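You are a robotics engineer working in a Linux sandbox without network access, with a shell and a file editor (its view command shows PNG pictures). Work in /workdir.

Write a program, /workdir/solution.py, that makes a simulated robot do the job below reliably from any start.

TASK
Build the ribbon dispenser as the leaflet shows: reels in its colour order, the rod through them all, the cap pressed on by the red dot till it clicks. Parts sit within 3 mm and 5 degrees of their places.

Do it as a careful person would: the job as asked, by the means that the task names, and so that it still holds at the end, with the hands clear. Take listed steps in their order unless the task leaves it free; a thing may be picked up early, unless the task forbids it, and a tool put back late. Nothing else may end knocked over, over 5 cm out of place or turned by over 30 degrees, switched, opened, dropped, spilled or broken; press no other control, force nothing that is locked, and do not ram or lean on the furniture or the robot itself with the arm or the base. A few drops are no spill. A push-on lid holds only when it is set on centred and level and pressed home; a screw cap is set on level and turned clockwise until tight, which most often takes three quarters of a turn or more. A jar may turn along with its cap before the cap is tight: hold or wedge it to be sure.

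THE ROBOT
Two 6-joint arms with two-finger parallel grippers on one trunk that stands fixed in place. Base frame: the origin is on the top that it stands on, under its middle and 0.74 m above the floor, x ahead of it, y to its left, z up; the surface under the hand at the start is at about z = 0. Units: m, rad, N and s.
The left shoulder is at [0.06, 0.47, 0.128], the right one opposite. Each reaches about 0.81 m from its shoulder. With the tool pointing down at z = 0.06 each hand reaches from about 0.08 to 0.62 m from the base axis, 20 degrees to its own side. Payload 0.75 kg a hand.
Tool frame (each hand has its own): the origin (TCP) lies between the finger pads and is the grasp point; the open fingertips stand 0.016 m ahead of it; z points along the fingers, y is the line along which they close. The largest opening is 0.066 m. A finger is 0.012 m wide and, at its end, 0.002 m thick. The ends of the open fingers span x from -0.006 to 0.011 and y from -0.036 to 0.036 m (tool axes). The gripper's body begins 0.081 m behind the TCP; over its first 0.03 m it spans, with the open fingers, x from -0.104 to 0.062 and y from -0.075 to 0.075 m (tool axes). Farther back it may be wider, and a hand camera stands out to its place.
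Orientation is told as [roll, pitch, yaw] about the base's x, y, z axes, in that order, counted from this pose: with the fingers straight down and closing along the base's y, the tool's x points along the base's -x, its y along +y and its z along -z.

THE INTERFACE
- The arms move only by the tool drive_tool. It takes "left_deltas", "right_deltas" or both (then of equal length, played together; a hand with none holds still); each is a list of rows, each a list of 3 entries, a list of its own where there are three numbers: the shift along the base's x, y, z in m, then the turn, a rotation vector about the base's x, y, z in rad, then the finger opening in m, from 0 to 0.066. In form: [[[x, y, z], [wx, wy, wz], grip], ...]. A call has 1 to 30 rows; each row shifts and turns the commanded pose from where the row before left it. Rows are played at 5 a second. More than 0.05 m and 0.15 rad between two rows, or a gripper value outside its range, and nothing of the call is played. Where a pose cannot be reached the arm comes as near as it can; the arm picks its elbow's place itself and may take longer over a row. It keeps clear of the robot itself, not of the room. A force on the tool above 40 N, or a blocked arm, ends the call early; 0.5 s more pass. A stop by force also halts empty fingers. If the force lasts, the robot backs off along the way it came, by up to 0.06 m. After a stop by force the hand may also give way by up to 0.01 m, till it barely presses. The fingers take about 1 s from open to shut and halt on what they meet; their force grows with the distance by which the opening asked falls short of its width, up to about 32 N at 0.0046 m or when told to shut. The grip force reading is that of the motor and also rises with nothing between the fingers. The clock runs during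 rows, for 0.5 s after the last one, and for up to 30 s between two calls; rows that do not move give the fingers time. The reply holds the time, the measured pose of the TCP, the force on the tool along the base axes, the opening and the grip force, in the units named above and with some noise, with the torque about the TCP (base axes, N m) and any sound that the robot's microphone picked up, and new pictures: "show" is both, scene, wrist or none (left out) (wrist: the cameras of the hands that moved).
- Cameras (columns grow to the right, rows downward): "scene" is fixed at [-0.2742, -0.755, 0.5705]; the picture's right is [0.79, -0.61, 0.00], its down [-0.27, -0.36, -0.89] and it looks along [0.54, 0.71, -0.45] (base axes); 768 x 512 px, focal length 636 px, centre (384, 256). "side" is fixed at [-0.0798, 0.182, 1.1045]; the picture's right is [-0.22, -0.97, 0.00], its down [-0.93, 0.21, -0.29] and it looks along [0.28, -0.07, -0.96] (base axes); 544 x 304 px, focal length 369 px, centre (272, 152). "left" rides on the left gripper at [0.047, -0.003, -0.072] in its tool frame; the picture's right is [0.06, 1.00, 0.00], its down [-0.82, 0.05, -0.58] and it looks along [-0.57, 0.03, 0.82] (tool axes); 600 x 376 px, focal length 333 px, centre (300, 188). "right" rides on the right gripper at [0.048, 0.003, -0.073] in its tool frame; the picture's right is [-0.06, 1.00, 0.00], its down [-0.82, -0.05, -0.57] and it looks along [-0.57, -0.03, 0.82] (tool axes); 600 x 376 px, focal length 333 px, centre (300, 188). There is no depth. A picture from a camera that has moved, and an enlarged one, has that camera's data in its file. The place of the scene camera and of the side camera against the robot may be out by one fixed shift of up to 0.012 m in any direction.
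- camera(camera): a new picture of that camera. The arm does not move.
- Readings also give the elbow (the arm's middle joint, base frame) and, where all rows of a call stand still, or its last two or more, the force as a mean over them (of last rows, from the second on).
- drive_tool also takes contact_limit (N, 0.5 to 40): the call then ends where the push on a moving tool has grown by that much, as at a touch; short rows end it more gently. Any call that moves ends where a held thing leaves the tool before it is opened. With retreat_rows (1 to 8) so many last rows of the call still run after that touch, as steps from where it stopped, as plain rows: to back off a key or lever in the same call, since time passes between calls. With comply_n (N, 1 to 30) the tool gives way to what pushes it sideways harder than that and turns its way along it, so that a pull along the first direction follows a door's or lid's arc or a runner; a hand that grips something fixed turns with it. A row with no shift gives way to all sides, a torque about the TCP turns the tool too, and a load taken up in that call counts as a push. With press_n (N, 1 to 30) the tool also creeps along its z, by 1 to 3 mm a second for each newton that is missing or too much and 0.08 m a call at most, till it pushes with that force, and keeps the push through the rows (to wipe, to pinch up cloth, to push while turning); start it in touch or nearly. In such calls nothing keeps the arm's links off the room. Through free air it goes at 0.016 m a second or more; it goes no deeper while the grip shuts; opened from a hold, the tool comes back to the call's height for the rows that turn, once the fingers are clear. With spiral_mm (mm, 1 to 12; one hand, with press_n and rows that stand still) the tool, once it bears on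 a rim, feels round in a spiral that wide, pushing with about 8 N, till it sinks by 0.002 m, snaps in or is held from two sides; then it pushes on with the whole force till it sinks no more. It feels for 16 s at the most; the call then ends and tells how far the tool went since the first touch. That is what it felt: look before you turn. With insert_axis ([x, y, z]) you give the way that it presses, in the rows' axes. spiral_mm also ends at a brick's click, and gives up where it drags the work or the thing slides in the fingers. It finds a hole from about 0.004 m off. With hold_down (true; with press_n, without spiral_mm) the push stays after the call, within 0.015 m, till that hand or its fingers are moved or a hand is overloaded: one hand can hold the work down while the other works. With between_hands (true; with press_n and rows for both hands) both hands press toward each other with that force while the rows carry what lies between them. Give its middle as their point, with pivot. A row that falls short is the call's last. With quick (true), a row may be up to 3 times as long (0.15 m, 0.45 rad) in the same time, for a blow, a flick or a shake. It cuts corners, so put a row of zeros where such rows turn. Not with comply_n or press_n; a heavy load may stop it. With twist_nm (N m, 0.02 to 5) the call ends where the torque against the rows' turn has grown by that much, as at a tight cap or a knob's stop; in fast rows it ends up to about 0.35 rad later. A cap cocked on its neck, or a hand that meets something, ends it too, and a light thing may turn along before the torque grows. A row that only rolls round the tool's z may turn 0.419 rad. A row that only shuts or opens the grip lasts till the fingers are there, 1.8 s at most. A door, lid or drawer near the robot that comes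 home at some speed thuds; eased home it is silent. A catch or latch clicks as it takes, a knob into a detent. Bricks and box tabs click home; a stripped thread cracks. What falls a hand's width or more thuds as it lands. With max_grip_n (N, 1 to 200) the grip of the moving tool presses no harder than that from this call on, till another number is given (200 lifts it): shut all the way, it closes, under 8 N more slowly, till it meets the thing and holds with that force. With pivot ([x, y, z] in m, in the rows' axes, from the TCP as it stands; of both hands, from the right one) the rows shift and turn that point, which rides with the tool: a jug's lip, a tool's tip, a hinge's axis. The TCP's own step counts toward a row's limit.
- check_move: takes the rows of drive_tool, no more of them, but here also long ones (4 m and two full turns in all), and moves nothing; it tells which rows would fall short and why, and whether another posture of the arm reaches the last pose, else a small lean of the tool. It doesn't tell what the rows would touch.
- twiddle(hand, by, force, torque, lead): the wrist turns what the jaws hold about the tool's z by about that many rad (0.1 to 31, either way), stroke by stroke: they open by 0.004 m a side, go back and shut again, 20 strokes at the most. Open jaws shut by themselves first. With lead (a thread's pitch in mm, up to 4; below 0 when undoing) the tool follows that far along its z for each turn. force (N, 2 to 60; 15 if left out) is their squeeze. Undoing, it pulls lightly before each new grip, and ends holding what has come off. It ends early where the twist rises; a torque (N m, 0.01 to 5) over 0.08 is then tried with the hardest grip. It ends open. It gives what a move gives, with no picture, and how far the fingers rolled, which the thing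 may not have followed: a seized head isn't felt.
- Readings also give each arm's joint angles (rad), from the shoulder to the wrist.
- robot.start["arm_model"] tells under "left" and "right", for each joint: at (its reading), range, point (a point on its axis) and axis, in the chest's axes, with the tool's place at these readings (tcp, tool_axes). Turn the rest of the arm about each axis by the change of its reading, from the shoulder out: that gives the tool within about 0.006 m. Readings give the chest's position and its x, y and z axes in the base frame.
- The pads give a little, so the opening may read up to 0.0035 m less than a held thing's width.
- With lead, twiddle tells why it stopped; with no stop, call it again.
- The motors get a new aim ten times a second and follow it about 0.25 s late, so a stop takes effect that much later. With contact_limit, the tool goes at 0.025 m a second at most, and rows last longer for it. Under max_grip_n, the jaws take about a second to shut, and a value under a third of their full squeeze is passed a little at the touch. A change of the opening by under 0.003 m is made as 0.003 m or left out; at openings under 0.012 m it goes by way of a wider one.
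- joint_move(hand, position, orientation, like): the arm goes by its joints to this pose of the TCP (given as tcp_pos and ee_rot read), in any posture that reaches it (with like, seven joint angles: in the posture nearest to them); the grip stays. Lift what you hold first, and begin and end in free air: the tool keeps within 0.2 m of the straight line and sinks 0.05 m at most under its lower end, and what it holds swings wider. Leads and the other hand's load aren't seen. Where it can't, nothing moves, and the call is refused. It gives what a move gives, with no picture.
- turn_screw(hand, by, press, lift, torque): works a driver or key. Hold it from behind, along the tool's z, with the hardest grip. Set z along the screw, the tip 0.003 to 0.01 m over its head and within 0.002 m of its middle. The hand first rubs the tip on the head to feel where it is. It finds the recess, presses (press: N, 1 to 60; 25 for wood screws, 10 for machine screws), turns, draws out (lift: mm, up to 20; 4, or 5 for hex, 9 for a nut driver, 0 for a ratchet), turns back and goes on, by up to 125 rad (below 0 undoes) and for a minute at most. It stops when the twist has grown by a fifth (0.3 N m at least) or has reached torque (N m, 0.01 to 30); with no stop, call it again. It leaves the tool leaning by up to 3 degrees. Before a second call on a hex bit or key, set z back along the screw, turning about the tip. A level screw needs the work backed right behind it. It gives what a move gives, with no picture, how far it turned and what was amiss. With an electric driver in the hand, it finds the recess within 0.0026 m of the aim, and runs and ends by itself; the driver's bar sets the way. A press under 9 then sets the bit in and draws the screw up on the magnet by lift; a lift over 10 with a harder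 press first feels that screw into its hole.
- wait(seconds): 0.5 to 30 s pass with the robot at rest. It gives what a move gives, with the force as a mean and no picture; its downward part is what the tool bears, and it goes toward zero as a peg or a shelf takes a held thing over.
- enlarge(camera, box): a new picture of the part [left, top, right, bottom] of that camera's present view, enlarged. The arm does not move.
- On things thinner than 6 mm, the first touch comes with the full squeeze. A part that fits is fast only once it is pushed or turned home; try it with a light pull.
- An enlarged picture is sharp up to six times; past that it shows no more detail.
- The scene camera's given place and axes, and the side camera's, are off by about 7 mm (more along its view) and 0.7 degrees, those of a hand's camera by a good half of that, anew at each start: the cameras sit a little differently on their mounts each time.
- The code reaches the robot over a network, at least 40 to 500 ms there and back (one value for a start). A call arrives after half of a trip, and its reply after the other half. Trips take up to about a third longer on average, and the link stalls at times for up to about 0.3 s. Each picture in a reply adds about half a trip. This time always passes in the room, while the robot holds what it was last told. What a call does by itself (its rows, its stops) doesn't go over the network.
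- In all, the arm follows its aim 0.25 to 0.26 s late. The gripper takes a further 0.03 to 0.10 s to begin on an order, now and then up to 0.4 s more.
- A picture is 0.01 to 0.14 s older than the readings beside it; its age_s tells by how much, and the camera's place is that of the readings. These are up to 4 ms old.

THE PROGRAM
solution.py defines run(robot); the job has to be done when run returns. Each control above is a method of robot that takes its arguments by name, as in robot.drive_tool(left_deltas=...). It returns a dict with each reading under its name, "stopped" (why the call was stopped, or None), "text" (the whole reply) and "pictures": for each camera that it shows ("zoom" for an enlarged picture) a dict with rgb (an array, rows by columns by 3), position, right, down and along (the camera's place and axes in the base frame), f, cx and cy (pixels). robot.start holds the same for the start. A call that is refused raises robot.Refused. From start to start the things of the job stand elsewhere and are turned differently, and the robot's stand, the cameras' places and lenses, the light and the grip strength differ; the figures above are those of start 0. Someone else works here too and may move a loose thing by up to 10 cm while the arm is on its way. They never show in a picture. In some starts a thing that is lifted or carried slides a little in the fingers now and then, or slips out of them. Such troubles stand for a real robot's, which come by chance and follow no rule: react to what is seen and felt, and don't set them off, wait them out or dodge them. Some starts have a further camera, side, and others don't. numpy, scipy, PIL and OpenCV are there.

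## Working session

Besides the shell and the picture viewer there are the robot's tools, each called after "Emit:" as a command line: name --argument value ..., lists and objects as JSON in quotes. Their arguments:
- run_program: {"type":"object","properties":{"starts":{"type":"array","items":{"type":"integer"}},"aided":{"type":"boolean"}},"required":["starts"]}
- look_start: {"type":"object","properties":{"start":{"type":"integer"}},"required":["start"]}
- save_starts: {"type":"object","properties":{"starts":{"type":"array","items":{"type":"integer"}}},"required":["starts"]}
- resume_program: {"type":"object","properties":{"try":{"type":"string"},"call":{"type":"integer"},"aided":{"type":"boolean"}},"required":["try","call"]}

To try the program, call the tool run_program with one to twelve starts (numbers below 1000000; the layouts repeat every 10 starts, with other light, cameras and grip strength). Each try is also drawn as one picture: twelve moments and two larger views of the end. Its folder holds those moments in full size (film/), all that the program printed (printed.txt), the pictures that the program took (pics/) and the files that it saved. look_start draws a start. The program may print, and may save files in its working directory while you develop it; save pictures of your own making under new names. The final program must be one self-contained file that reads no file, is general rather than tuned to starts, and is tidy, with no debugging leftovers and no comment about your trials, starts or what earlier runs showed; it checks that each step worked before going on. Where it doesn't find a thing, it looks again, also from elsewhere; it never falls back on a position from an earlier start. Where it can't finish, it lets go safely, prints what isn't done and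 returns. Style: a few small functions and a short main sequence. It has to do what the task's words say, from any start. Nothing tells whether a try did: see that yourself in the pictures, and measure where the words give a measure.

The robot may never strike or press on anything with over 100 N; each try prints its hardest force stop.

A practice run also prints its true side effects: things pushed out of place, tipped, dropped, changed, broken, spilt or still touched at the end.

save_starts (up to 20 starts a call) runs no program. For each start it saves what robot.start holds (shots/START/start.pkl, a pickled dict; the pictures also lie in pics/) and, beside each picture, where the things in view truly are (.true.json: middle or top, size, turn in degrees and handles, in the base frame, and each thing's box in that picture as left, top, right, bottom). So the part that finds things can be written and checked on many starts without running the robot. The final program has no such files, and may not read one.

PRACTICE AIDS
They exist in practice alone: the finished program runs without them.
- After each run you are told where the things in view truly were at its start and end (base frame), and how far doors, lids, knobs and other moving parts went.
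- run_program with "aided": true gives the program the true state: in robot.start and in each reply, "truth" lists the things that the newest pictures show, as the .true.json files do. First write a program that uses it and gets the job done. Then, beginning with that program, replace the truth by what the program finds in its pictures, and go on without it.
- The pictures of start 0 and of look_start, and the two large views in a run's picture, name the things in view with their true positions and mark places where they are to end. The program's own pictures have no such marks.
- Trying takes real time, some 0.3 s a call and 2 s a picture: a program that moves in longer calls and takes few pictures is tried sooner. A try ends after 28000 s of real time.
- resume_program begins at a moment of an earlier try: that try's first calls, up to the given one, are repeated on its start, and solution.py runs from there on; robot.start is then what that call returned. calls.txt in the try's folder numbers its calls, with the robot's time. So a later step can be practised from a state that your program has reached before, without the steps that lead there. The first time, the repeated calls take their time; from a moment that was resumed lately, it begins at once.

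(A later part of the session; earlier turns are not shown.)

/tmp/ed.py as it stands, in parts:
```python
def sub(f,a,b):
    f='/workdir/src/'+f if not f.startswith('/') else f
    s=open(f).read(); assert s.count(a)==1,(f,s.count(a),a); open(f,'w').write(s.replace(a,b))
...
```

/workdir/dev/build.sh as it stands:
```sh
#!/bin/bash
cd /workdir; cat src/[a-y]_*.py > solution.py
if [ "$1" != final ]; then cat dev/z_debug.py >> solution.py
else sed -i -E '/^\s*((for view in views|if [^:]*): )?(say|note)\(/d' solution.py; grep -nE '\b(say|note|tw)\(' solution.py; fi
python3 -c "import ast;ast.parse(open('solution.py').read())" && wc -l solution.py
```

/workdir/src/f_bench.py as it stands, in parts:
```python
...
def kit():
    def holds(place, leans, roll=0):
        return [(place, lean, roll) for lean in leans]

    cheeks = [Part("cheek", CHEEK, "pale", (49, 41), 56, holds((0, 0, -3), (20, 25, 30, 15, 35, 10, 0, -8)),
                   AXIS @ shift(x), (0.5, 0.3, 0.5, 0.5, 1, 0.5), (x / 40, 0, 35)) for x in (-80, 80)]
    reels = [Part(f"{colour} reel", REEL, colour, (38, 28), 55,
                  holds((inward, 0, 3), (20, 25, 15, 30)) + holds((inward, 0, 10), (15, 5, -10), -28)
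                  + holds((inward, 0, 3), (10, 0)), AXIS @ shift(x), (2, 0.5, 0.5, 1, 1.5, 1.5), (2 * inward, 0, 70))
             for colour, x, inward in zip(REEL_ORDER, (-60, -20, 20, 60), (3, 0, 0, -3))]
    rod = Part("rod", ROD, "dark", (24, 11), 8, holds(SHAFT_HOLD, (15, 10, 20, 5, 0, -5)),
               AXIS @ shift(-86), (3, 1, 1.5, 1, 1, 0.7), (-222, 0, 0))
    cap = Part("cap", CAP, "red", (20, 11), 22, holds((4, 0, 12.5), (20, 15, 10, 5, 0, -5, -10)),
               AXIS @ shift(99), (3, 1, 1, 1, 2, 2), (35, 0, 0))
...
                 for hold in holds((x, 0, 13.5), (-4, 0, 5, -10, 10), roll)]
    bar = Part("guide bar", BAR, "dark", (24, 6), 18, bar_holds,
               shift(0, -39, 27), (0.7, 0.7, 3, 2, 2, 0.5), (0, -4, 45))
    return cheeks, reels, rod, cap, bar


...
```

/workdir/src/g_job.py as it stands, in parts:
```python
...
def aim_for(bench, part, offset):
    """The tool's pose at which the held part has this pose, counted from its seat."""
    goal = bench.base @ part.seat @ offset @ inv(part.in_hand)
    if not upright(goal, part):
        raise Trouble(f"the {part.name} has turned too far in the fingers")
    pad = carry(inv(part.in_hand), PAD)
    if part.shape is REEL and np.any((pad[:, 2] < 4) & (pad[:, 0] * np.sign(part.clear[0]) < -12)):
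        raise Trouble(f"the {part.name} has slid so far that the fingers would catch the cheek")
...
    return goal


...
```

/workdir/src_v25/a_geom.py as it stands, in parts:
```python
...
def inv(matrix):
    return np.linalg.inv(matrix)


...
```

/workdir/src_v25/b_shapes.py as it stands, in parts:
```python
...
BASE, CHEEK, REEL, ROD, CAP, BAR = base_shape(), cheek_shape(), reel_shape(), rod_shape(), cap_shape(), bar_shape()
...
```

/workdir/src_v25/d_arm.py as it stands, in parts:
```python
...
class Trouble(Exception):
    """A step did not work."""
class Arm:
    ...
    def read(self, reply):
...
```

```bash
cd /workdir; for d in runs/05[4-5]_*; do echo $d; grep -E 'hold|entered|TROUBLE|placed' $d/log.txt | cut -d' ' -f4- | cut -c1-150 | sed 's/guide bar//; s/  */ /g' | head -40; done
```

```text
runs/054_start7000
hold (40, 0, 13.5) -4 0 margin 10
entered [-0.13 -0.25 6.95 -0.29 0.46 0.08] in hand [-39.94 -0.35 11.47 179.87 0.76 6.02]
entered [ 0.84 -0.37 11.93 -0.14 0.29 -0.18] in hand [-40.04 -0.28 11.62 179.85 0.63 6.42]
entered [ 0.8 0.13 8.6 -0.31 -0.11 -0.01] in hand [-39.86 -0.18 11.77 179.86 0.47 6.11]
entered [ 0.65 -0.34 7.81 0.21 0.36 -0. ] in hand [-39.86 -0.24 10.62 179.8 0.47 7.5 ]
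entered [ 0.49 -0.31 6.95 0.05 0.08 -0.15] in hand [-39.94 -0.18 10.91 179.8 0.41 7.33]
entered [ 0.41 -0.24 6.21 0.08 -0.41 0.03] in hand [-40. -0.12 11.22 179.81 0.39 6.64]
entered [ 0.6 -0.23 6.73 0.03 0.04 -0.02] in hand [-39.96 -0.22 10.73 179.77 0.46 7.36]
entered [ 0.28 -0.14 7.69 -0.2 -0.15 -0.17] in hand [-39.99 -0.05 11.5 179.8 0.23 6.43]
placed 0.9 [-0.22 -0.98 0.36 -1.59 0. 0.05]
runs/055_start7303
hold (0, 0, 13.5) -4 -13 margin 10
entered [-1.24 -0.89 6.26 -0.33 1.03 -0.24] in hand [ 0.63 -0.09 11.76 179.86 0.62 6.84]
entered [ 0.05 -0.62 13.89 -0.08 -1.02 0.09] in hand [ 1.14 -0.09 9.18 179.97 0.46 2.84]
entered [ 1.1 0.5 11.12 1.63 1.36 -0.12] in hand [ 2.21 -0.09 9.32 179.97 0.61 2.49]
entered [ 1.32 -0.55 13.96 -0.04 0.2 -0.02] in hand [ 2.04 -0.1 6.26 179.98 0.47 0.13]
entered [ 0.95 -1.57 12.3 0.09 1.15 -0.07] in hand [ 2.8 0.01 5.44 179.98 0.46 -0.34]
entered [ 0.43 0.52 11.9 1.72 1.48 -0.2 ] in hand [ 2.76 -0.18 5.31 179.96 0.04 -2.04]
entered [-0.66 -0.85 11.06 0.1 1.39 0.08] in hand [ 2.63 -0.21 5.32 179.94 0.05 -2.46]
entered [ 0.15 -0.93 11.46 0.69 -0.06 0.02] in hand [ 2.26 -0.13 4.86 179.9 0.31 -4.45]
entered [-0.74 -0.88 10.8 0.75 1.18 0.02] in hand [ 2.16 -0.15 4.99 179.86 0.84 -5.9 ]
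TROUBLE the guide bar does not go onto its pegs
hold (40, 0, 13.5) -4 -26 margin 10
TROUBLE the right hand met something
hold (0, 0, 13.5) -4 0 margin 10
entered [ 0.03 -1.21 6.5 0.35 -0.1 -0.05] in hand [ -2.43 -0.09 16.98 179.89 0.38 5.66]
entered [-0.11 -0.77 7.5 -1.03 0.36 -0.01] in hand [ -2.15 -0.07 19.08 179.89 0.41 5.51]
entered [ 0.95 -0.78 14.42 -0.08 -0.1 0.08] in hand [ -1.33 -0.16 16.29 179.93 0.23 4.1 ]
entered [-0.19 -0.74 8.12 -0.92 -0.17 0.03] in hand [ -2.23 -0.11 17.36 179.9 0.5 4.75]
entered [ 0.17 -0.88 6.21 -0.82 0.19 -0.07] in hand [ -1.83 -0.08 17.34 179.89 0.43 5.29]
entered [ 0.16 -1.18 5.5 0.19 -0.21 0. ] in hand [ -1.83 -0.05 16.94 179.94 0.51 2.57]
entered [ 1.26 -0.94 14.1 0.26 -0.05 0.05] in hand [ -1.31 -0.15 16.3 179.94 0.24 1.69]
entered [-0.49 0.22 4.53 1.26 1.66 -0.2 ] in hand [ -2.22 -0.11 16.96 179.94 0.21 1.95]
entered [-0.12 -0.92 7.81 -0.54 0.75 -0.01] in hand [ -1.59 -0.07 17.26 179.92 0.28 2.86]
placed 0.97 [-0.24 -0.87 0.25 0.4 0.17 0.1 ]
```

```bash
cd /workdir; cat runs/0[2-4]*/log.txt | grep -E 'hold \([0-9]+, 0, 13.5' | cut -d' ' -f4- | sort | uniq -c | sort -rn; python3 - <<'E'
exec(open('/tmp/ed.py').read())
sub('f_bench.py','''    bar_holds = [hold for x, roll in itertools.product((40, 0), (0, -13, -26))
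''','''    bar_holds = [hold for x, roll in ((40, 0), (0, 0), (0, -13), (0, -26))
''')
sub('g_job.py','''        raise Trouble(f"the {part.name} has slid so far that the fingers would catch the cheek")
''','''        raise Trouble(f"the {part.name} has slid so far that the fingers would catch the cheek")
    if part.shape is BAR and inv(part.in_hand)[2, 3] < 9:
        raise Trouble(f"the {part.name} has slid so far that the fingers would catch the reels")
''')
E
dev/build.sh
```

```text
     94 hold (0, 0, 13.5) 5 0 margin 10
     10 hold (40, 0, 13.5) -5 0 margin 10
      8 hold (0, 0, 13.5) -5 -13 margin 10
      7 hold (0, 0, 13.5) 5 -13 margin 10
      6 hold (0, 0, 13.5) 5 -26 margin 10
      5 hold (0, 0, 13.5) -5 0 margin 10
      4 hold (40, 0, 13.5) 5 0 margin 10
      4 hold (0, 0, 13.5) -5 -26 margin 10
      3 hold (0, 0, 13.5) 12 0 margin 10
      2 hold (0, 0, 13.5) -10 -13 margin 10
      1 hold (40, 0, 13.5) 5 -26 margin 10
      1 hold (40, 0, 13.5) -10 0 margin 10
      1 hold (0, 0, 13.5) 12 -13 margin 10
1497 solution.py
```

```bash
cd /workdir && cp -r src src_v26 && dev/build.sh final && awk 'length > 120 {print FILENAME": "FNR": "length}' solution.py; grep -nE 'open\(|pickle|import os' solution.py; python3 -m pyflakes solution.py 2>/dev/null
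```

```text
1376 solution.py
```

Emit:
run_program --starts '[8000,8101,8202,8303,8404,8505,8606,8707,8808,8909]'

```text
start 8000: the program ran to its end; ended at 727 s after 433 calls; force stops 0; side effects: none; picture: runs/056_start8000/film.png
truly, at the start (base frame, m): dispenser base middle [0.202, 0.037, 0.018], turned -94.0 degrees; dispenser cheek middle [0.211, -0.124, 0.043], turned -104.0 degrees; dispenser cheek middle [0.196, -0.182, 0.043], turned -104.0 degrees; red satin reel middle [0.249, 0.284, 0.038], turned -61.0 degrees; yellow satin reel middle [0.19, 0.389, 0.038], turned -61.0 degrees; green satin reel middle [0.278, 0.232, 0.038], turned -61.0 degrees; blue satin reel middle [0.219, 0.336, 0.038], turned -61.0 degrees; guide bar middle [0.171, -0.279, 0.024], turned -104.0 degrees; reel rod middle [0.029, 0.167, 0.024], turned 10.0 degrees; red rod cap middle [-0.001, -0.175, 0.02], turned 123.0 degrees; leaflet middle [0.47, 0.051, 0.133], turned -88.0 degrees; parts board middle [0.188, -0.216, 0.009], turned -104.0 degrees; reel cradle middle [0.234, 0.31, 0.008], turned -61.0 degrees; rod rest middle [0.03, 0.163, 0.012], turned -80.0 degrees; orange overlock cone middle [0.53, 0.505, 0.051], turned -90.0 degrees; cap rest middle [-0.001, -0.175, 0.006], turned -57.0 degrees
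truly, at the end (base frame, m): dispenser base middle [0.202, 0.034, 0.018], turned -94.0 degrees; dispenser cheek middle [0.206, -0.047, 0.042], turned -94.0 degrees; dispenser cheek middle [0.217, 0.112, 0.042], turned -94.0 degrees; red satin reel middle [0.216, 0.092, 0.048], turned -94.0 degrees; yellow satin reel middle [0.213, 0.051, 0.048], turned -94.0 degrees; green satin reel middle [0.21, 0.012, 0.048], turned -94.0 degrees; blue satin reel middle [0.207, -0.029, 0.048], turned -94.0 degrees; guide bar middle [0.162, 0.036, 0.027], turned -94.0 degrees; reel rod middle [0.212, 0.038, 0.048], turned -4.0 degrees; red rod cap middle [0.205, -0.067, 0.048], turned -4.0 degrees; reel cradle middle [0.234, 0.31, 0.008], turned -61.0 degrees; parts board middle [0.187, -0.216, 0.009], turned -104.0 degrees; orange overlock cone middle [0.53, 0.505, 0.051], turned -90.0 degrees; teal overlock cone middle [0.55, 0.58, 0.051], turned -90.0 degrees; rod rest middle [0.03, 0.163, 0.012], turned -80.0 degrees
Done.

start 8101: the program ran to its end; ended at 678 s after 392 calls; force stops 0; side effects: none; picture: runs/056_start8101/film.png
truly, at the start (base frame, m): dispenser base middle [0.183, -0.087, 0.018], turned -89.0 degrees; dispenser cheek middle [0.308, -0.195, 0.043], turned -88.0 degrees; dispenser cheek middle [0.31, -0.255, 0.043], turned -88.0 degrees; red satin reel middle [0.168, 0.205, 0.038], turned -99.0 degrees; yellow satin reel middle [0.186, 0.323, 0.038], turned -99.0 degrees; green satin reel middle [0.159, 0.146, 0.038], turned -99.0 degrees; blue satin reel middle [0.177, 0.264, 0.038], turned -99.0 degrees; guide bar middle [0.313, -0.355, 0.024], turned -88.0 degrees; reel rod middle [0.022, 0.214, 0.024], turned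 8.0 degrees; red rod cap middle [0.024, -0.224, 0.02], turned 115.0 degrees; leaflet middle [0.417, 0.077, 0.133], turned -93.0 degrees; parts board middle [0.311, -0.29, 0.009], turned -88.0 degrees; reel cradle middle [0.173, 0.235, 0.008], turned -99.0 degrees; orange overlock cone middle [0.53, 0.405, 0.051], turned -90.0 degrees; teal overlock cone middle [0.55, 0.48, 0.051], turned -90.0 degrees; rod rest middle [0.024, 0.21, 0.012], turned -82.0 degrees
truly, at the end (base frame, m): dispenser base middle [0.183, -0.089, 0.018], turned -89.0 degrees; dispenser cheek middle [0.191, -0.009, 0.042], turned -88.0 degrees; dispenser cheek middle [0.195, -0.168, 0.042], turned -88.0 degrees; red satin reel middle [0.191, -0.029, 0.048], turned -89.0 degrees; yellow satin reel middle [0.192, -0.07, 0.048], turned -89.0 degrees; green satin reel middle [0.193, -0.11, 0.048], turned -89.0 degrees; blue satin reel middle [0.194, -0.149, 0.048], turned -89.0 degrees; guide bar middle [0.143, -0.089, 0.027], turned -89.0 degrees; reel rod middle [0.193, -0.083, 0.048], turned 2.0 degrees; red rod cap middle [0.196, -0.188, 0.048], turned 3.0 degrees; parts board middle [0.311, -0.29, 0.009], turned -88.0 degrees; reel cradle middle [0.169, 0.235, 0.008], turned -98.0 degrees; orange overlock cone middle [0.53, 0.405, 0.051], turned -90.0 degrees; teal overlock cone middle [0.55, 0.48, 0.051], turned -90.0 degrees; cap rest middle [0.024, -0.224, 0.006], turned -65.0 degrees; rod rest middle [0.023, 0.21, 0.012], turned -82.0 degrees
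Done.

start 8202: the program ran to its end; ended at 1064 s after 524 calls; force stops 0; side effects: none; picture: runs/056_start8202/film.png
truly, at the start (base frame, m): dispenser base middle [0.149, -0.046, 0.018], turned -107.0 degrees; dispenser cheek middle [0.223, -0.265, 0.043], turned -88.0 degrees; dispenser cheek middle [0.225, -0.325, 0.043], turned -88.0 degrees; red satin reel middle [0.32, 0.104, 0.038], turned -77.0 degrees; yellow satin reel middle [0.292, 0.221, 0.038], turned -77.0 degrees; green satin reel middle [0.333, 0.046, 0.038], turned -77.0 degrees; blue satin reel middle [0.306, 0.163, 0.038], turned -77.0 degrees; guide bar middle [0.228, -0.425, 0.024], turned -88.0 degrees; reel rod middle [0.11, 0.257, 0.024], turned -25.0 degrees; red rod cap middle [-0.008, -0.265, 0.02], turned 120.0 degrees; leaflet middle [0.491, -0.124, 0.133], turned -92.0 degrees; reel cradle middle [0.313, 0.133, 0.008], turned -77.0 degrees; rod rest middle [0.109, 0.253, 0.012], turned -115.0 degrees; parts board middle [0.226, -0.36, 0.009], turned -88.0 degrees; orange overlock cone middle [0.53, 0.405, 0.051], turned -90.0 degrees; teal overlock cone middle [0.55, 0.48, 0.051], turned -90.0 degrees
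truly, at the end (base frame, m): dispenser base middle [0.147, -0.049, 0.018], turned -107.0 degrees; dispenser cheek middle [0.181, 0.024, 0.042], turned -107.0 degrees; dispenser cheek middle [0.133, -0.128, 0.042], turned -107.0 degrees; red satin reel middle [0.174, 0.004, 0.048], turned -107.0 degrees; yellow satin reel middle [0.162, -0.034, 0.048], turned -107.0 degrees; green satin reel middle [0.151, -0.072, 0.048], turned -107.0 degrees; blue satin reel middle [0.139, -0.111, 0.048], turned -107.0 degrees; guide bar middle [0.11, -0.038, 0.027], turned -107.0 degrees; reel rod middle [0.159, -0.046, 0.048], turned -17.0 degrees; red rod cap middle [0.127, -0.146, 0.048], turned 162.0 degrees; parts board middle [0.231, -0.359, 0.009], turned -89.0 degrees; orange overlock cone middle [0.53, 0.405, 0.051], turned -90.0 degrees; rod rest middle [0.109, 0.253, 0.012], turned -115.0 degrees; teal overlock cone middle [0.55, 0.48, 0.051], turned -90.0 degrees; reel cradle middle [0.311, 0.133, 0.008], turned -77.0 degrees; cap rest middle [-0.009, -0.265, 0.006], turned -60.0 degrees
Trouble with the guide bar: the guide bar was gripped askew, and now lies where the hand can stand upright
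Done.

start 8303: the program ran to its end; ended at 886 s after 397 calls; force stops 0; side effects: none; picture: runs/056_start8303/film.png
truly, at the start (base frame, m): dispenser base middle [0.176, -0.06, 0.018], turned -63.0 degrees; dispenser cheek middle [0.262, -0.234, 0.043], turned -106.0 degrees; dispenser cheek middle [0.245, -0.292, 0.043], turned -106.0 degrees; red satin reel middle [0.162, 0.17, 0.038], turned -104.0 degrees; yellow satin reel middle [0.191, 0.287, 0.038], turned -104.0 degrees; green satin reel middle [0.147, 0.112, 0.038], turned -104.0 degrees; blue satin reel middle [0.176, 0.228, 0.038], turned -104.0 degrees; guide bar middle [0.217, -0.388, 0.024], turned -106.0 degrees; reel rod middle [0.003, 0.222, 0.024], turned -32.0 degrees; red rod cap middle [0.1, -0.238, 0.02], turned 82.0 degrees; leaflet middle [0.427, -0.042, 0.133], turned -92.0 degrees; orange overlock cone middle [0.53, 0.405, 0.051], turned -90.0 degrees; reel cradle middle [0.169, 0.199, 0.008], turned -104.0 degrees; teal overlock cone middle [0.55, 0.48, 0.051], turned -90.0 degrees; cap rest middle [0.1, -0.238, 0.006], turned -98.0 degrees; parts board middle [0.236, -0.325, 0.009], turned -106.0 degrees
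truly, at the end (base frame, m): dispenser base middle [0.177, -0.06, 0.018], turned -63.0 degrees; dispenser cheek middle [0.149, 0.016, 0.042], turned -63.0 degrees; dispenser cheek middle [0.222, -0.126, 0.042], turned -63.0 degrees; red satin reel middle [0.159, -0.003, 0.048], turned -63.0 degrees; yellow satin reel middle [0.177, -0.037, 0.048], turned -63.0 degrees; green satin reel middle [0.196, -0.074, 0.048], turned -63.0 degrees; blue satin reel middle [0.214, -0.109, 0.048], turned -63.0 degrees; guide bar middle [0.142, -0.077, 0.027], turned -63.0 degrees; reel rod middle [0.183, -0.05, 0.048], turned 27.0 degrees; red rod cap middle [0.231, -0.143, 0.048], turned -153.0 degrees; parts board middle [0.236, -0.325, 0.009], turned -106.0 degrees; orange overlock cone middle [0.53, 0.405, 0.051], turned -90.0 degrees; reel cradle middle [0.167, 0.2, 0.008], turned -104.0 degrees; cap rest middle [0.099, -0.238, 0.006], turned -98.0 degrees; teal overlock cone middle [0.55, 0.48, 0.051], turned -90.0 degrees; rod rest middle [0.001, 0.218, 0.012], turned -122.0 degrees
Done.

start 8404: the program ran to its end; ended at 429 s after 214 calls; force stops 0; side effects: none; picture: runs/056_start8404/film.png
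truly, at the start (base frame, m): dispenser base middle [0.173, -0.049, 0.018], turned -73.0 degrees; dispenser cheek middle [0.267, -0.218, 0.043], turned -98.0 degrees; dispenser cheek middle [0.258, -0.277, 0.043], turned -98.0 degrees; red satin reel middle [0.178, 0.183, 0.038], turned -75.0 degrees; yellow satin reel middle [0.147, 0.299, 0.038], turned -75.0 degrees; green satin reel middle [0.193, 0.125, 0.038], turned -75.0 degrees; blue satin reel middle [0.162, 0.241, 0.038], turned -75.0 degrees; guide bar middle [0.244, -0.376, 0.024], turned -98.0 degrees; reel rod middle [0.028, 0.206, 0.024], turned 24.0 degrees; red rod cap middle [0.075, -0.286, 0.02], turned 73.0 degrees; leaflet middle [0.467, -0.025, 0.133], turned -81.0 degrees; reel cradle middle [0.17, 0.212, 0.008], turned -75.0 degrees; orange overlock cone middle [0.53, 0.455, 0.051], turned -90.0 degrees; teal overlock cone middle [0.55, 0.53, 0.051], turned -90.0 degrees; parts board middle [0.253, -0.312, 0.009], turned -98.0 degrees; rod rest middle [0.031, 0.202, 0.012], turned -66.0 degrees
truly, at the end (base frame, m): dispenser base middle [0.173, -0.049, 0.018], turned -73.0 degrees; dispenser cheek middle [0.263, -0.243, 0.03], turned -98.0 degrees; dispenser cheek middle [0.257, -0.286, 0.043], turned -98.0 degrees; red satin reel middle [0.178, 0.183, 0.038], turned -75.0 degrees; yellow satin reel middle [0.147, 0.299, 0.038], turned -75.0 degrees; green satin reel middle [0.193, 0.125, 0.038], turned -75.0 degrees; blue satin reel middle [0.162, 0.241, 0.038], turned -75.0 degrees; guide bar middle [0.244, -0.376, 0.024], turned -98.0 degrees; reel rod middle [0.028, 0.206, 0.024], turned 24.0 degrees; red rod cap middle [0.075, -0.286, 0.02], turned 73.0 degrees; parts board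 middle [0.253, -0.312, 0.009], turned -98.0 degrees; reel cradle middle [0.17, 0.212, 0.008], turned -75.0 degrees; cap rest middle [0.075, -0.286, 0.006], turned -107.0 degrees; orange overlock cone middle [0.53, 0.455, 0.051], turned -90.0 degrees; teal overlock cone middle [0.55, 0.53, 0.051], turned -90.0 degrees; rod rest middle [0.031, 0.202, 0.012], turned -66.0 degrees
Trouble with the cheek: a move was cut short: stopped in row 8 (right hand): the held thing left the tool; the commanded pose is now the measured one
Trouble with the cheek: the cheek is not found
Trouble with the cheek: the cheek is not found
Trouble with the cheek: the cheek is not found
Trouble with the cheek: the cheek is not found
Not done: cheek, blue reel, green reel, yellow reel, red reel, rod, cap, guide bar

start 8505: the program ran to its end; ended at 920 s after 476 calls; force stops 0; side effects: none; picture: runs/056_start8505/film.png
truly, at the start (base frame, m): dispenser base middle [0.202, -0.045, 0.018], turned -58.0 degrees; dispenser cheek middle [0.326, -0.224, 0.043], turned -118.0 degrees; dispenser cheek middle [0.298, -0.277, 0.043], turned -118.0 degrees; red satin reel middle [0.223, 0.182, 0.038], turned -76.0 degrees; yellow satin reel middle [0.194, 0.298, 0.038], turned -76.0 degrees; green satin reel middle [0.238, 0.124, 0.038], turned -76.0 degrees; blue satin reel middle [0.208, 0.24, 0.038], turned -76.0 degrees; guide bar middle [0.251, -0.365, 0.024], turned -118.0 degrees; reel rod middle [0.024, 0.224, 0.024], turned -23.0 degrees; red rod cap middle [0.015, -0.286, 0.02], turned 94.0 degrees; leaflet middle [0.464, 0.063, 0.133], turned -95.0 degrees; reel cradle middle [0.216, 0.211, 0.008], turned -76.0 degrees; parts board middle [0.281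, -0.307, 0.009], turned -118.0 degrees; rod rest middle [0.023, 0.22, 0.012], turned -113.0 degrees; orange overlock cone middle [0.53, 0.405, 0.051], turned -90.0 degrees; cap rest middle [0.015, -0.286, 0.006], turned -86.0 degrees
truly, at the end (base frame, m): dispenser base middle [0.205, -0.047, 0.018], turned -57.0 degrees; dispenser cheek middle [0.257, -0.108, 0.042], turned -57.0 degrees; dispenser cheek middle [0.169, 0.025, 0.042], turned -57.0 degrees; red satin reel middle [0.181, 0.007, 0.048], turned -57.0 degrees; yellow satin reel middle [0.203, -0.026, 0.048], turned -57.0 degrees; green satin reel middle [0.223, -0.057, 0.048], turned -57.0 degrees; blue satin reel middle [0.247, -0.093, 0.048], turned -57.0 degrees; guide bar middle [0.172, -0.068, 0.027], turned -57.0 degrees; reel rod middle [0.21, -0.037, 0.048], turned 33.0 degrees; red rod cap middle [0.267, -0.124, 0.048], turned -147.0 degrees; parts board middle [0.281, -0.307, 0.009], turned -118.0 degrees; reel cradle middle [0.213, 0.211, 0.008], turned -76.0 degrees; orange overlock cone middle [0.53, 0.405, 0.051], turned -90.0 degrees; teal overlock cone middle [0.55, 0.48, 0.051], turned -90.0 degrees; cap rest middle [0.015, -0.286, 0.006], turned -86.0 degrees; rod rest middle [0.022, 0.22, 0.012], turned -113.0 degrees
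Done.

start 8606: the program ran to its end; ended at 709 s after 385 calls; force stops 0; side effects: none; picture: runs/056_start8606/film.png
truly, at the start (base frame, m): dispenser base middle [0.181, 0.062, 0.018], turned -87.0 degrees; dispenser cheek middle [0.186, -0.1, 0.043], turned -91.0 degrees; dispenser cheek middle [0.184, -0.16, 0.043], turned -91.0 degrees; red satin reel middle [0.188, 0.317, 0.038], turned -101.0 degrees; yellow satin reel middle [0.211, 0.435, 0.038], turned -101.0 degrees; green satin reel middle [0.177, 0.258, 0.038], turned -101.0 degrees; blue satin reel middle [0.2, 0.376, 0.038], turned -101.0 degrees; guide bar middle [0.183, -0.26, 0.024], turned -91.0 degrees; reel rod middle [0.01, 0.242, 0.024], turned 7.0 degrees; red rod cap middle [0.098, -0.172, 0.02], turned 127.0 degrees; reel cradle middle [0.194, 0.347, 0.008], turned -101.0 degrees; orange overlock cone middle [0.53, 0.505, 0.051], turned -90.0 degrees; teal overlock cone middle [0.55, 0.58, 0.051], turned -90.0 degrees; parts board middle [0.184, -0.195, 0.009], turned -91.0 degrees; leaflet middle [0.433, 0.012, 0.133], turned -108.0 degrees; rod rest middle [0.011, 0.237, 0.012], turned -83.0 degrees
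truly, at the end (base frame, m): dispenser base middle [0.181, 0.06, 0.018], turned -87.0 degrees; dispenser cheek middle [0.195, -0.02, 0.042], turned -87.0 degrees; dispenser cheek middle [0.188, 0.14, 0.042], turned -87.0 degrees; red satin reel middle [0.188, 0.119, 0.048], turned -87.0 degrees; yellow satin reel middle [0.19, 0.079, 0.048], turned -87.0 degrees; green satin reel middle [0.192, 0.04, 0.048], turned -87.0 degrees; blue satin reel middle [0.194, -0.001, 0.048], turned -87.0 degrees; guide bar middle [0.142, 0.058, 0.027], turned -87.0 degrees; reel rod middle [0.191, 0.066, 0.048], turned 3.0 degrees; red rod cap middle [0.196, -0.039, 0.048], turned -177.0 degrees; reel cradle middle [0.193, 0.347, 0.008], turned -101.0 degrees; orange overlock cone middle [0.53, 0.505, 0.051], turned -90.0 degrees; parts board middle [0.183, -0.195, 0.009], turned -91.0 degrees; teal overlock cone middle [0.55, 0.58, 0.051], turned -90.0 degrees; cap rest middle [0.098, -0.172, 0.006], turned -53.0 degrees; rod rest middle [0.01, 0.237, 0.012], turned -83.0 degrees
Done.

start 8707: the program ran to its end; ended at 903 s after 479 calls; force stops 0; side effects: none; picture: runs/056_start8707/film.png
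truly, at the start (base frame, m): dispenser base middle [0.204, -0.039, 0.018], turned -83.0 degrees; dispenser cheek middle [0.232, -0.254, 0.043], turned -81.0 degrees; dispenser cheek middle [0.242, -0.313, 0.043], turned -81.0 degrees; red satin reel middle [0.233, 0.2, 0.038], turned -88.0 degrees; yellow satin reel middle [0.228, 0.32, 0.038], turned -88.0 degrees; green satin reel middle [0.235, 0.14, 0.038], turned -88.0 degrees; blue satin reel middle [0.23, 0.26, 0.038], turned -88.0 degrees; guide bar middle [0.258, -0.412, 0.024], turned -81.0 degrees; reel rod middle [0.085, 0.223, 0.024], turned -1.0 degrees; red rod cap middle [0.144, -0.329, 0.02], turned 101.0 degrees; orange overlock cone middle [0.53, 0.405, 0.051], turned -90.0 degrees; teal overlock cone middle [0.55, 0.48, 0.051], turned -90.0 degrees; parts board middle [0.247, -0.347, 0.009], turned -81.0 degrees; reel cradle middle [0.231, 0.23, 0.008], turned -88.0 degrees; cap rest middle [0.144, -0.329, 0.006], turned -79.0 degrees; rod rest middle [0.086, 0.218, 0.012], turned -91.0 degrees
truly, at the end (base frame, m): dispenser base middle [0.204, -0.04, 0.018], turned -84.0 degrees; dispenser cheek middle [0.206, 0.04, 0.042], turned -84.0 degrees; dispenser cheek middle [0.223, -0.118, 0.042], turned -84.0 degrees; red satin reel middle [0.208, 0.019, 0.048], turned -84.0 degrees; yellow satin reel middle [0.212, -0.02, 0.048], turned -84.0 degrees; green satin reel middle [0.216, -0.06, 0.048], turned -84.0 degrees; blue satin reel middle [0.221, -0.099, 0.048], turned -84.0 degrees; guide bar middle [0.165, -0.045, 0.027], turned -84.0 degrees; reel rod middle [0.214, -0.034, 0.048], turned 6.0 degrees; red rod cap middle [0.225, -0.138, 0.048], turned -174.0 degrees; parts board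 middle [0.247, -0.347, 0.009], turned -81.0 degrees; cap rest middle [0.143, -0.329, 0.006], turned -80.0 degrees; reel cradle middle [0.228, 0.23, 0.008], turned -87.0 degrees; orange overlock cone middle [0.53, 0.405, 0.051], turned -90.0 degrees; rod rest middle [0.085, 0.218, 0.012], turned -91.0 degrees; teal overlock cone middle [0.55, 0.48, 0.051], turned -90.0 degrees
Trouble with the cheek: the cheek is out of reach
Done.

start 8808: the program ran to its end; ended at 976 s after 551 calls; force stops 0; side effects: none; picture: runs/056_start8808/film.png
truly, at the start (base frame, m): dispenser base middle [0.143, 0.023, 0.018], turned -75.0 degrees; dispenser cheek middle [0.201, -0.144, 0.043], turned -95.0 degrees; dispenser cheek middle [0.195, -0.204, 0.043], turned -95.0 degrees; red satin reel middle [0.23, 0.293, 0.038], turned -90.0 degrees; yellow satin reel middle [0.231, 0.413, 0.038], turned -90.0 degrees; green satin reel middle [0.23, 0.233, 0.038], turned -90.0 degrees; blue satin reel middle [0.231, 0.353, 0.038], turned -90.0 degrees; guide bar middle [0.187, -0.304, 0.024], turned -95.0 degrees; reel rod middle [0.008, 0.249, 0.024], turned -28.0 degrees; red rod cap middle [0.035, -0.22, 0.02], turned 71.0 degrees; orange overlock cone middle [0.53, 0.505, 0.051], turned -90.0 degrees; reel cradle middle [0.23, 0.323, 0.008], turned -90.0 degrees; teal overlock cone middle [0.55, 0.58, 0.051], turned -90.0 degrees; parts board middle [0.192, -0.239, 0.009], turned -95.0 degrees
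truly, at the end (base frame, m): dispenser base middle [0.144, 0.022, 0.018], turned -76.0 degrees; dispenser cheek middle [0.134, 0.101, 0.042], turned -76.0 degrees; dispenser cheek middle [0.173, -0.053, 0.042], turned -76.0 degrees; red satin reel middle [0.139, 0.082, 0.048], turned -76.0 degrees; yellow satin reel middle [0.149, 0.043, 0.048], turned -76.0 degrees; green satin reel middle [0.158, 0.005, 0.048], turned -76.0 degrees; blue satin reel middle [0.169, -0.035, 0.048], turned -76.0 degrees; guide bar middle [0.106, 0.012, 0.027], turned -76.0 degrees; reel rod middle [0.153, 0.029, 0.048], turned 14.0 degrees; red rod cap middle [0.178, -0.072, 0.048], turned -175.0 degrees; reel cradle middle [0.23, 0.323, 0.008], turned -90.0 degrees; parts board middle [0.199, -0.239, 0.009], turned -93.0 degrees; orange overlock cone middle [0.53, 0.505, 0.051], turned -90.0 degrees; rod rest middle [0.006, 0.244, 0.012], turned -118.0 degrees; teal overlock cone middle [0.55, 0.58, 0.051], turned -90.0 degrees; cap rest middle [0.034, -0.22, 0.006], turned -109.0 degrees
Trouble with the guide bar: the right hand met something
Trouble with the guide bar: the guide bar has turned too far in the fingers
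Done.

start 8909: the program ran to its end; ended at 675 s after 410 calls; force stops 0; side effects: none; picture: runs/056_start8909/film.png
truly, at the start (base frame, m): dispenser base middle [0.206, 0.063, 0.018], turned -101.0 degrees; dispenser cheek middle [0.268, -0.128, 0.043], turned -123.0 degrees; dispenser cheek middle [0.236, -0.178, 0.043], turned -123.0 degrees; red satin reel middle [0.236, 0.311, 0.038], turned -104.0 degrees; yellow satin reel middle [0.265, 0.427, 0.038], turned -104.0 degrees; green satin reel middle [0.222, 0.252, 0.038], turned -104.0 degrees; blue satin reel middle [0.25, 0.369, 0.038], turned -104.0 degrees; guide bar middle [0.182, -0.262, 0.024], turned -123.0 degrees; reel rod middle [0.058, 0.201, 0.024], turned 23.0 degrees; red rod cap middle [0.062, -0.232, 0.02], turned 58.0 degrees; leaflet middle [0.452, 0.094, 0.133], turned -88.0 degrees; reel cradle middle [0.243, 0.34, 0.008], turned -104.0 degrees; parts board middle [0.217, -0.208, 0.009], turned -123.0 degrees; orange overlock cone middle [0.53, 0.505, 0.051], turned -90.0 degrees; rod rest middle [0.061, 0.197, 0.012], turned -67.0 degrees; teal overlock cone middle [0.55, 0.58, 0.051], turned -90.0 degrees
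truly, at the end (base frame, m): dispenser base middle [0.204, 0.058, 0.018], turned -102.0 degrees; dispenser cheek middle [0.197, -0.023, 0.042], turned -102.0 degrees; dispenser cheek middle [0.231, 0.134, 0.042], turned -102.0 degrees; red satin reel middle [0.226, 0.114, 0.048], turned -102.0 degrees; yellow satin reel middle [0.218, 0.074, 0.048], turned -102.0 degrees; green satin reel middle [0.21, 0.035, 0.048], turned -102.0 degrees; blue satin reel middle [0.202, -0.004, 0.048], turned -102.0 degrees; guide bar middle [0.166, 0.066, 0.027], turned -102.0 degrees; reel rod middle [0.215, 0.061, 0.048], turned -12.0 degrees; red rod cap middle [0.193, -0.041, 0.048], turned 168.0 degrees; reel cradle middle [0.242, 0.34, 0.008], turned -104.0 degrees; orange overlock cone middle [0.53, 0.505, 0.051], turned -90.0 degrees; parts board middle [0.217, -0.208, 0.009], turned -123.0 degrees; cap rest middle [0.061, -0.232, 0.006], turned -122.0 degrees; teal overlock cone middle [0.55, 0.58, 0.051], turned -90.0 degrees; rod rest middle [0.06, 0.197, 0.012], turned -67.0 degrees
Done.
```

```bash
cd /workdir; ls runs | tail -15; wc -l src/*.py solution.py; ls runs/056_start8404 | head -30; cat runs/056_start8404/printed.txt | tail -30
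```

```text
051_start7000
052_start7606
053_start7707
054_start7000
055_start7303
056_start8000
056_start8101
056_start8202
056_start8303
056_start8404
056_start8505
056_start8606
056_start8707
056_start8808
056_start8909
   146 src/a_geom.py
    88 src/b_shapes.py
   150 src/c_fit.py
   152 src/d_arm.py
    82 src/e_see.py
   182 src/f_bench.py
   604 src/g_job.py
  1376 solution.py
  2780 total
calls.txt
film
film.png
pics
printed.txt
solution.py
Trouble with the cheek: a move was cut short: stopped in row 8 (right hand): the held thing left the tool; the commanded pose is now the measured one
Trouble with the cheek: the cheek is not found
Trouble with the cheek: the cheek is not found
Trouble with the cheek: the cheek is not found
Trouble with the cheek: the cheek is not found
Not done: cheek, blue reel, green reel, yellow reel, red reel, rod, cap, guide bar
```

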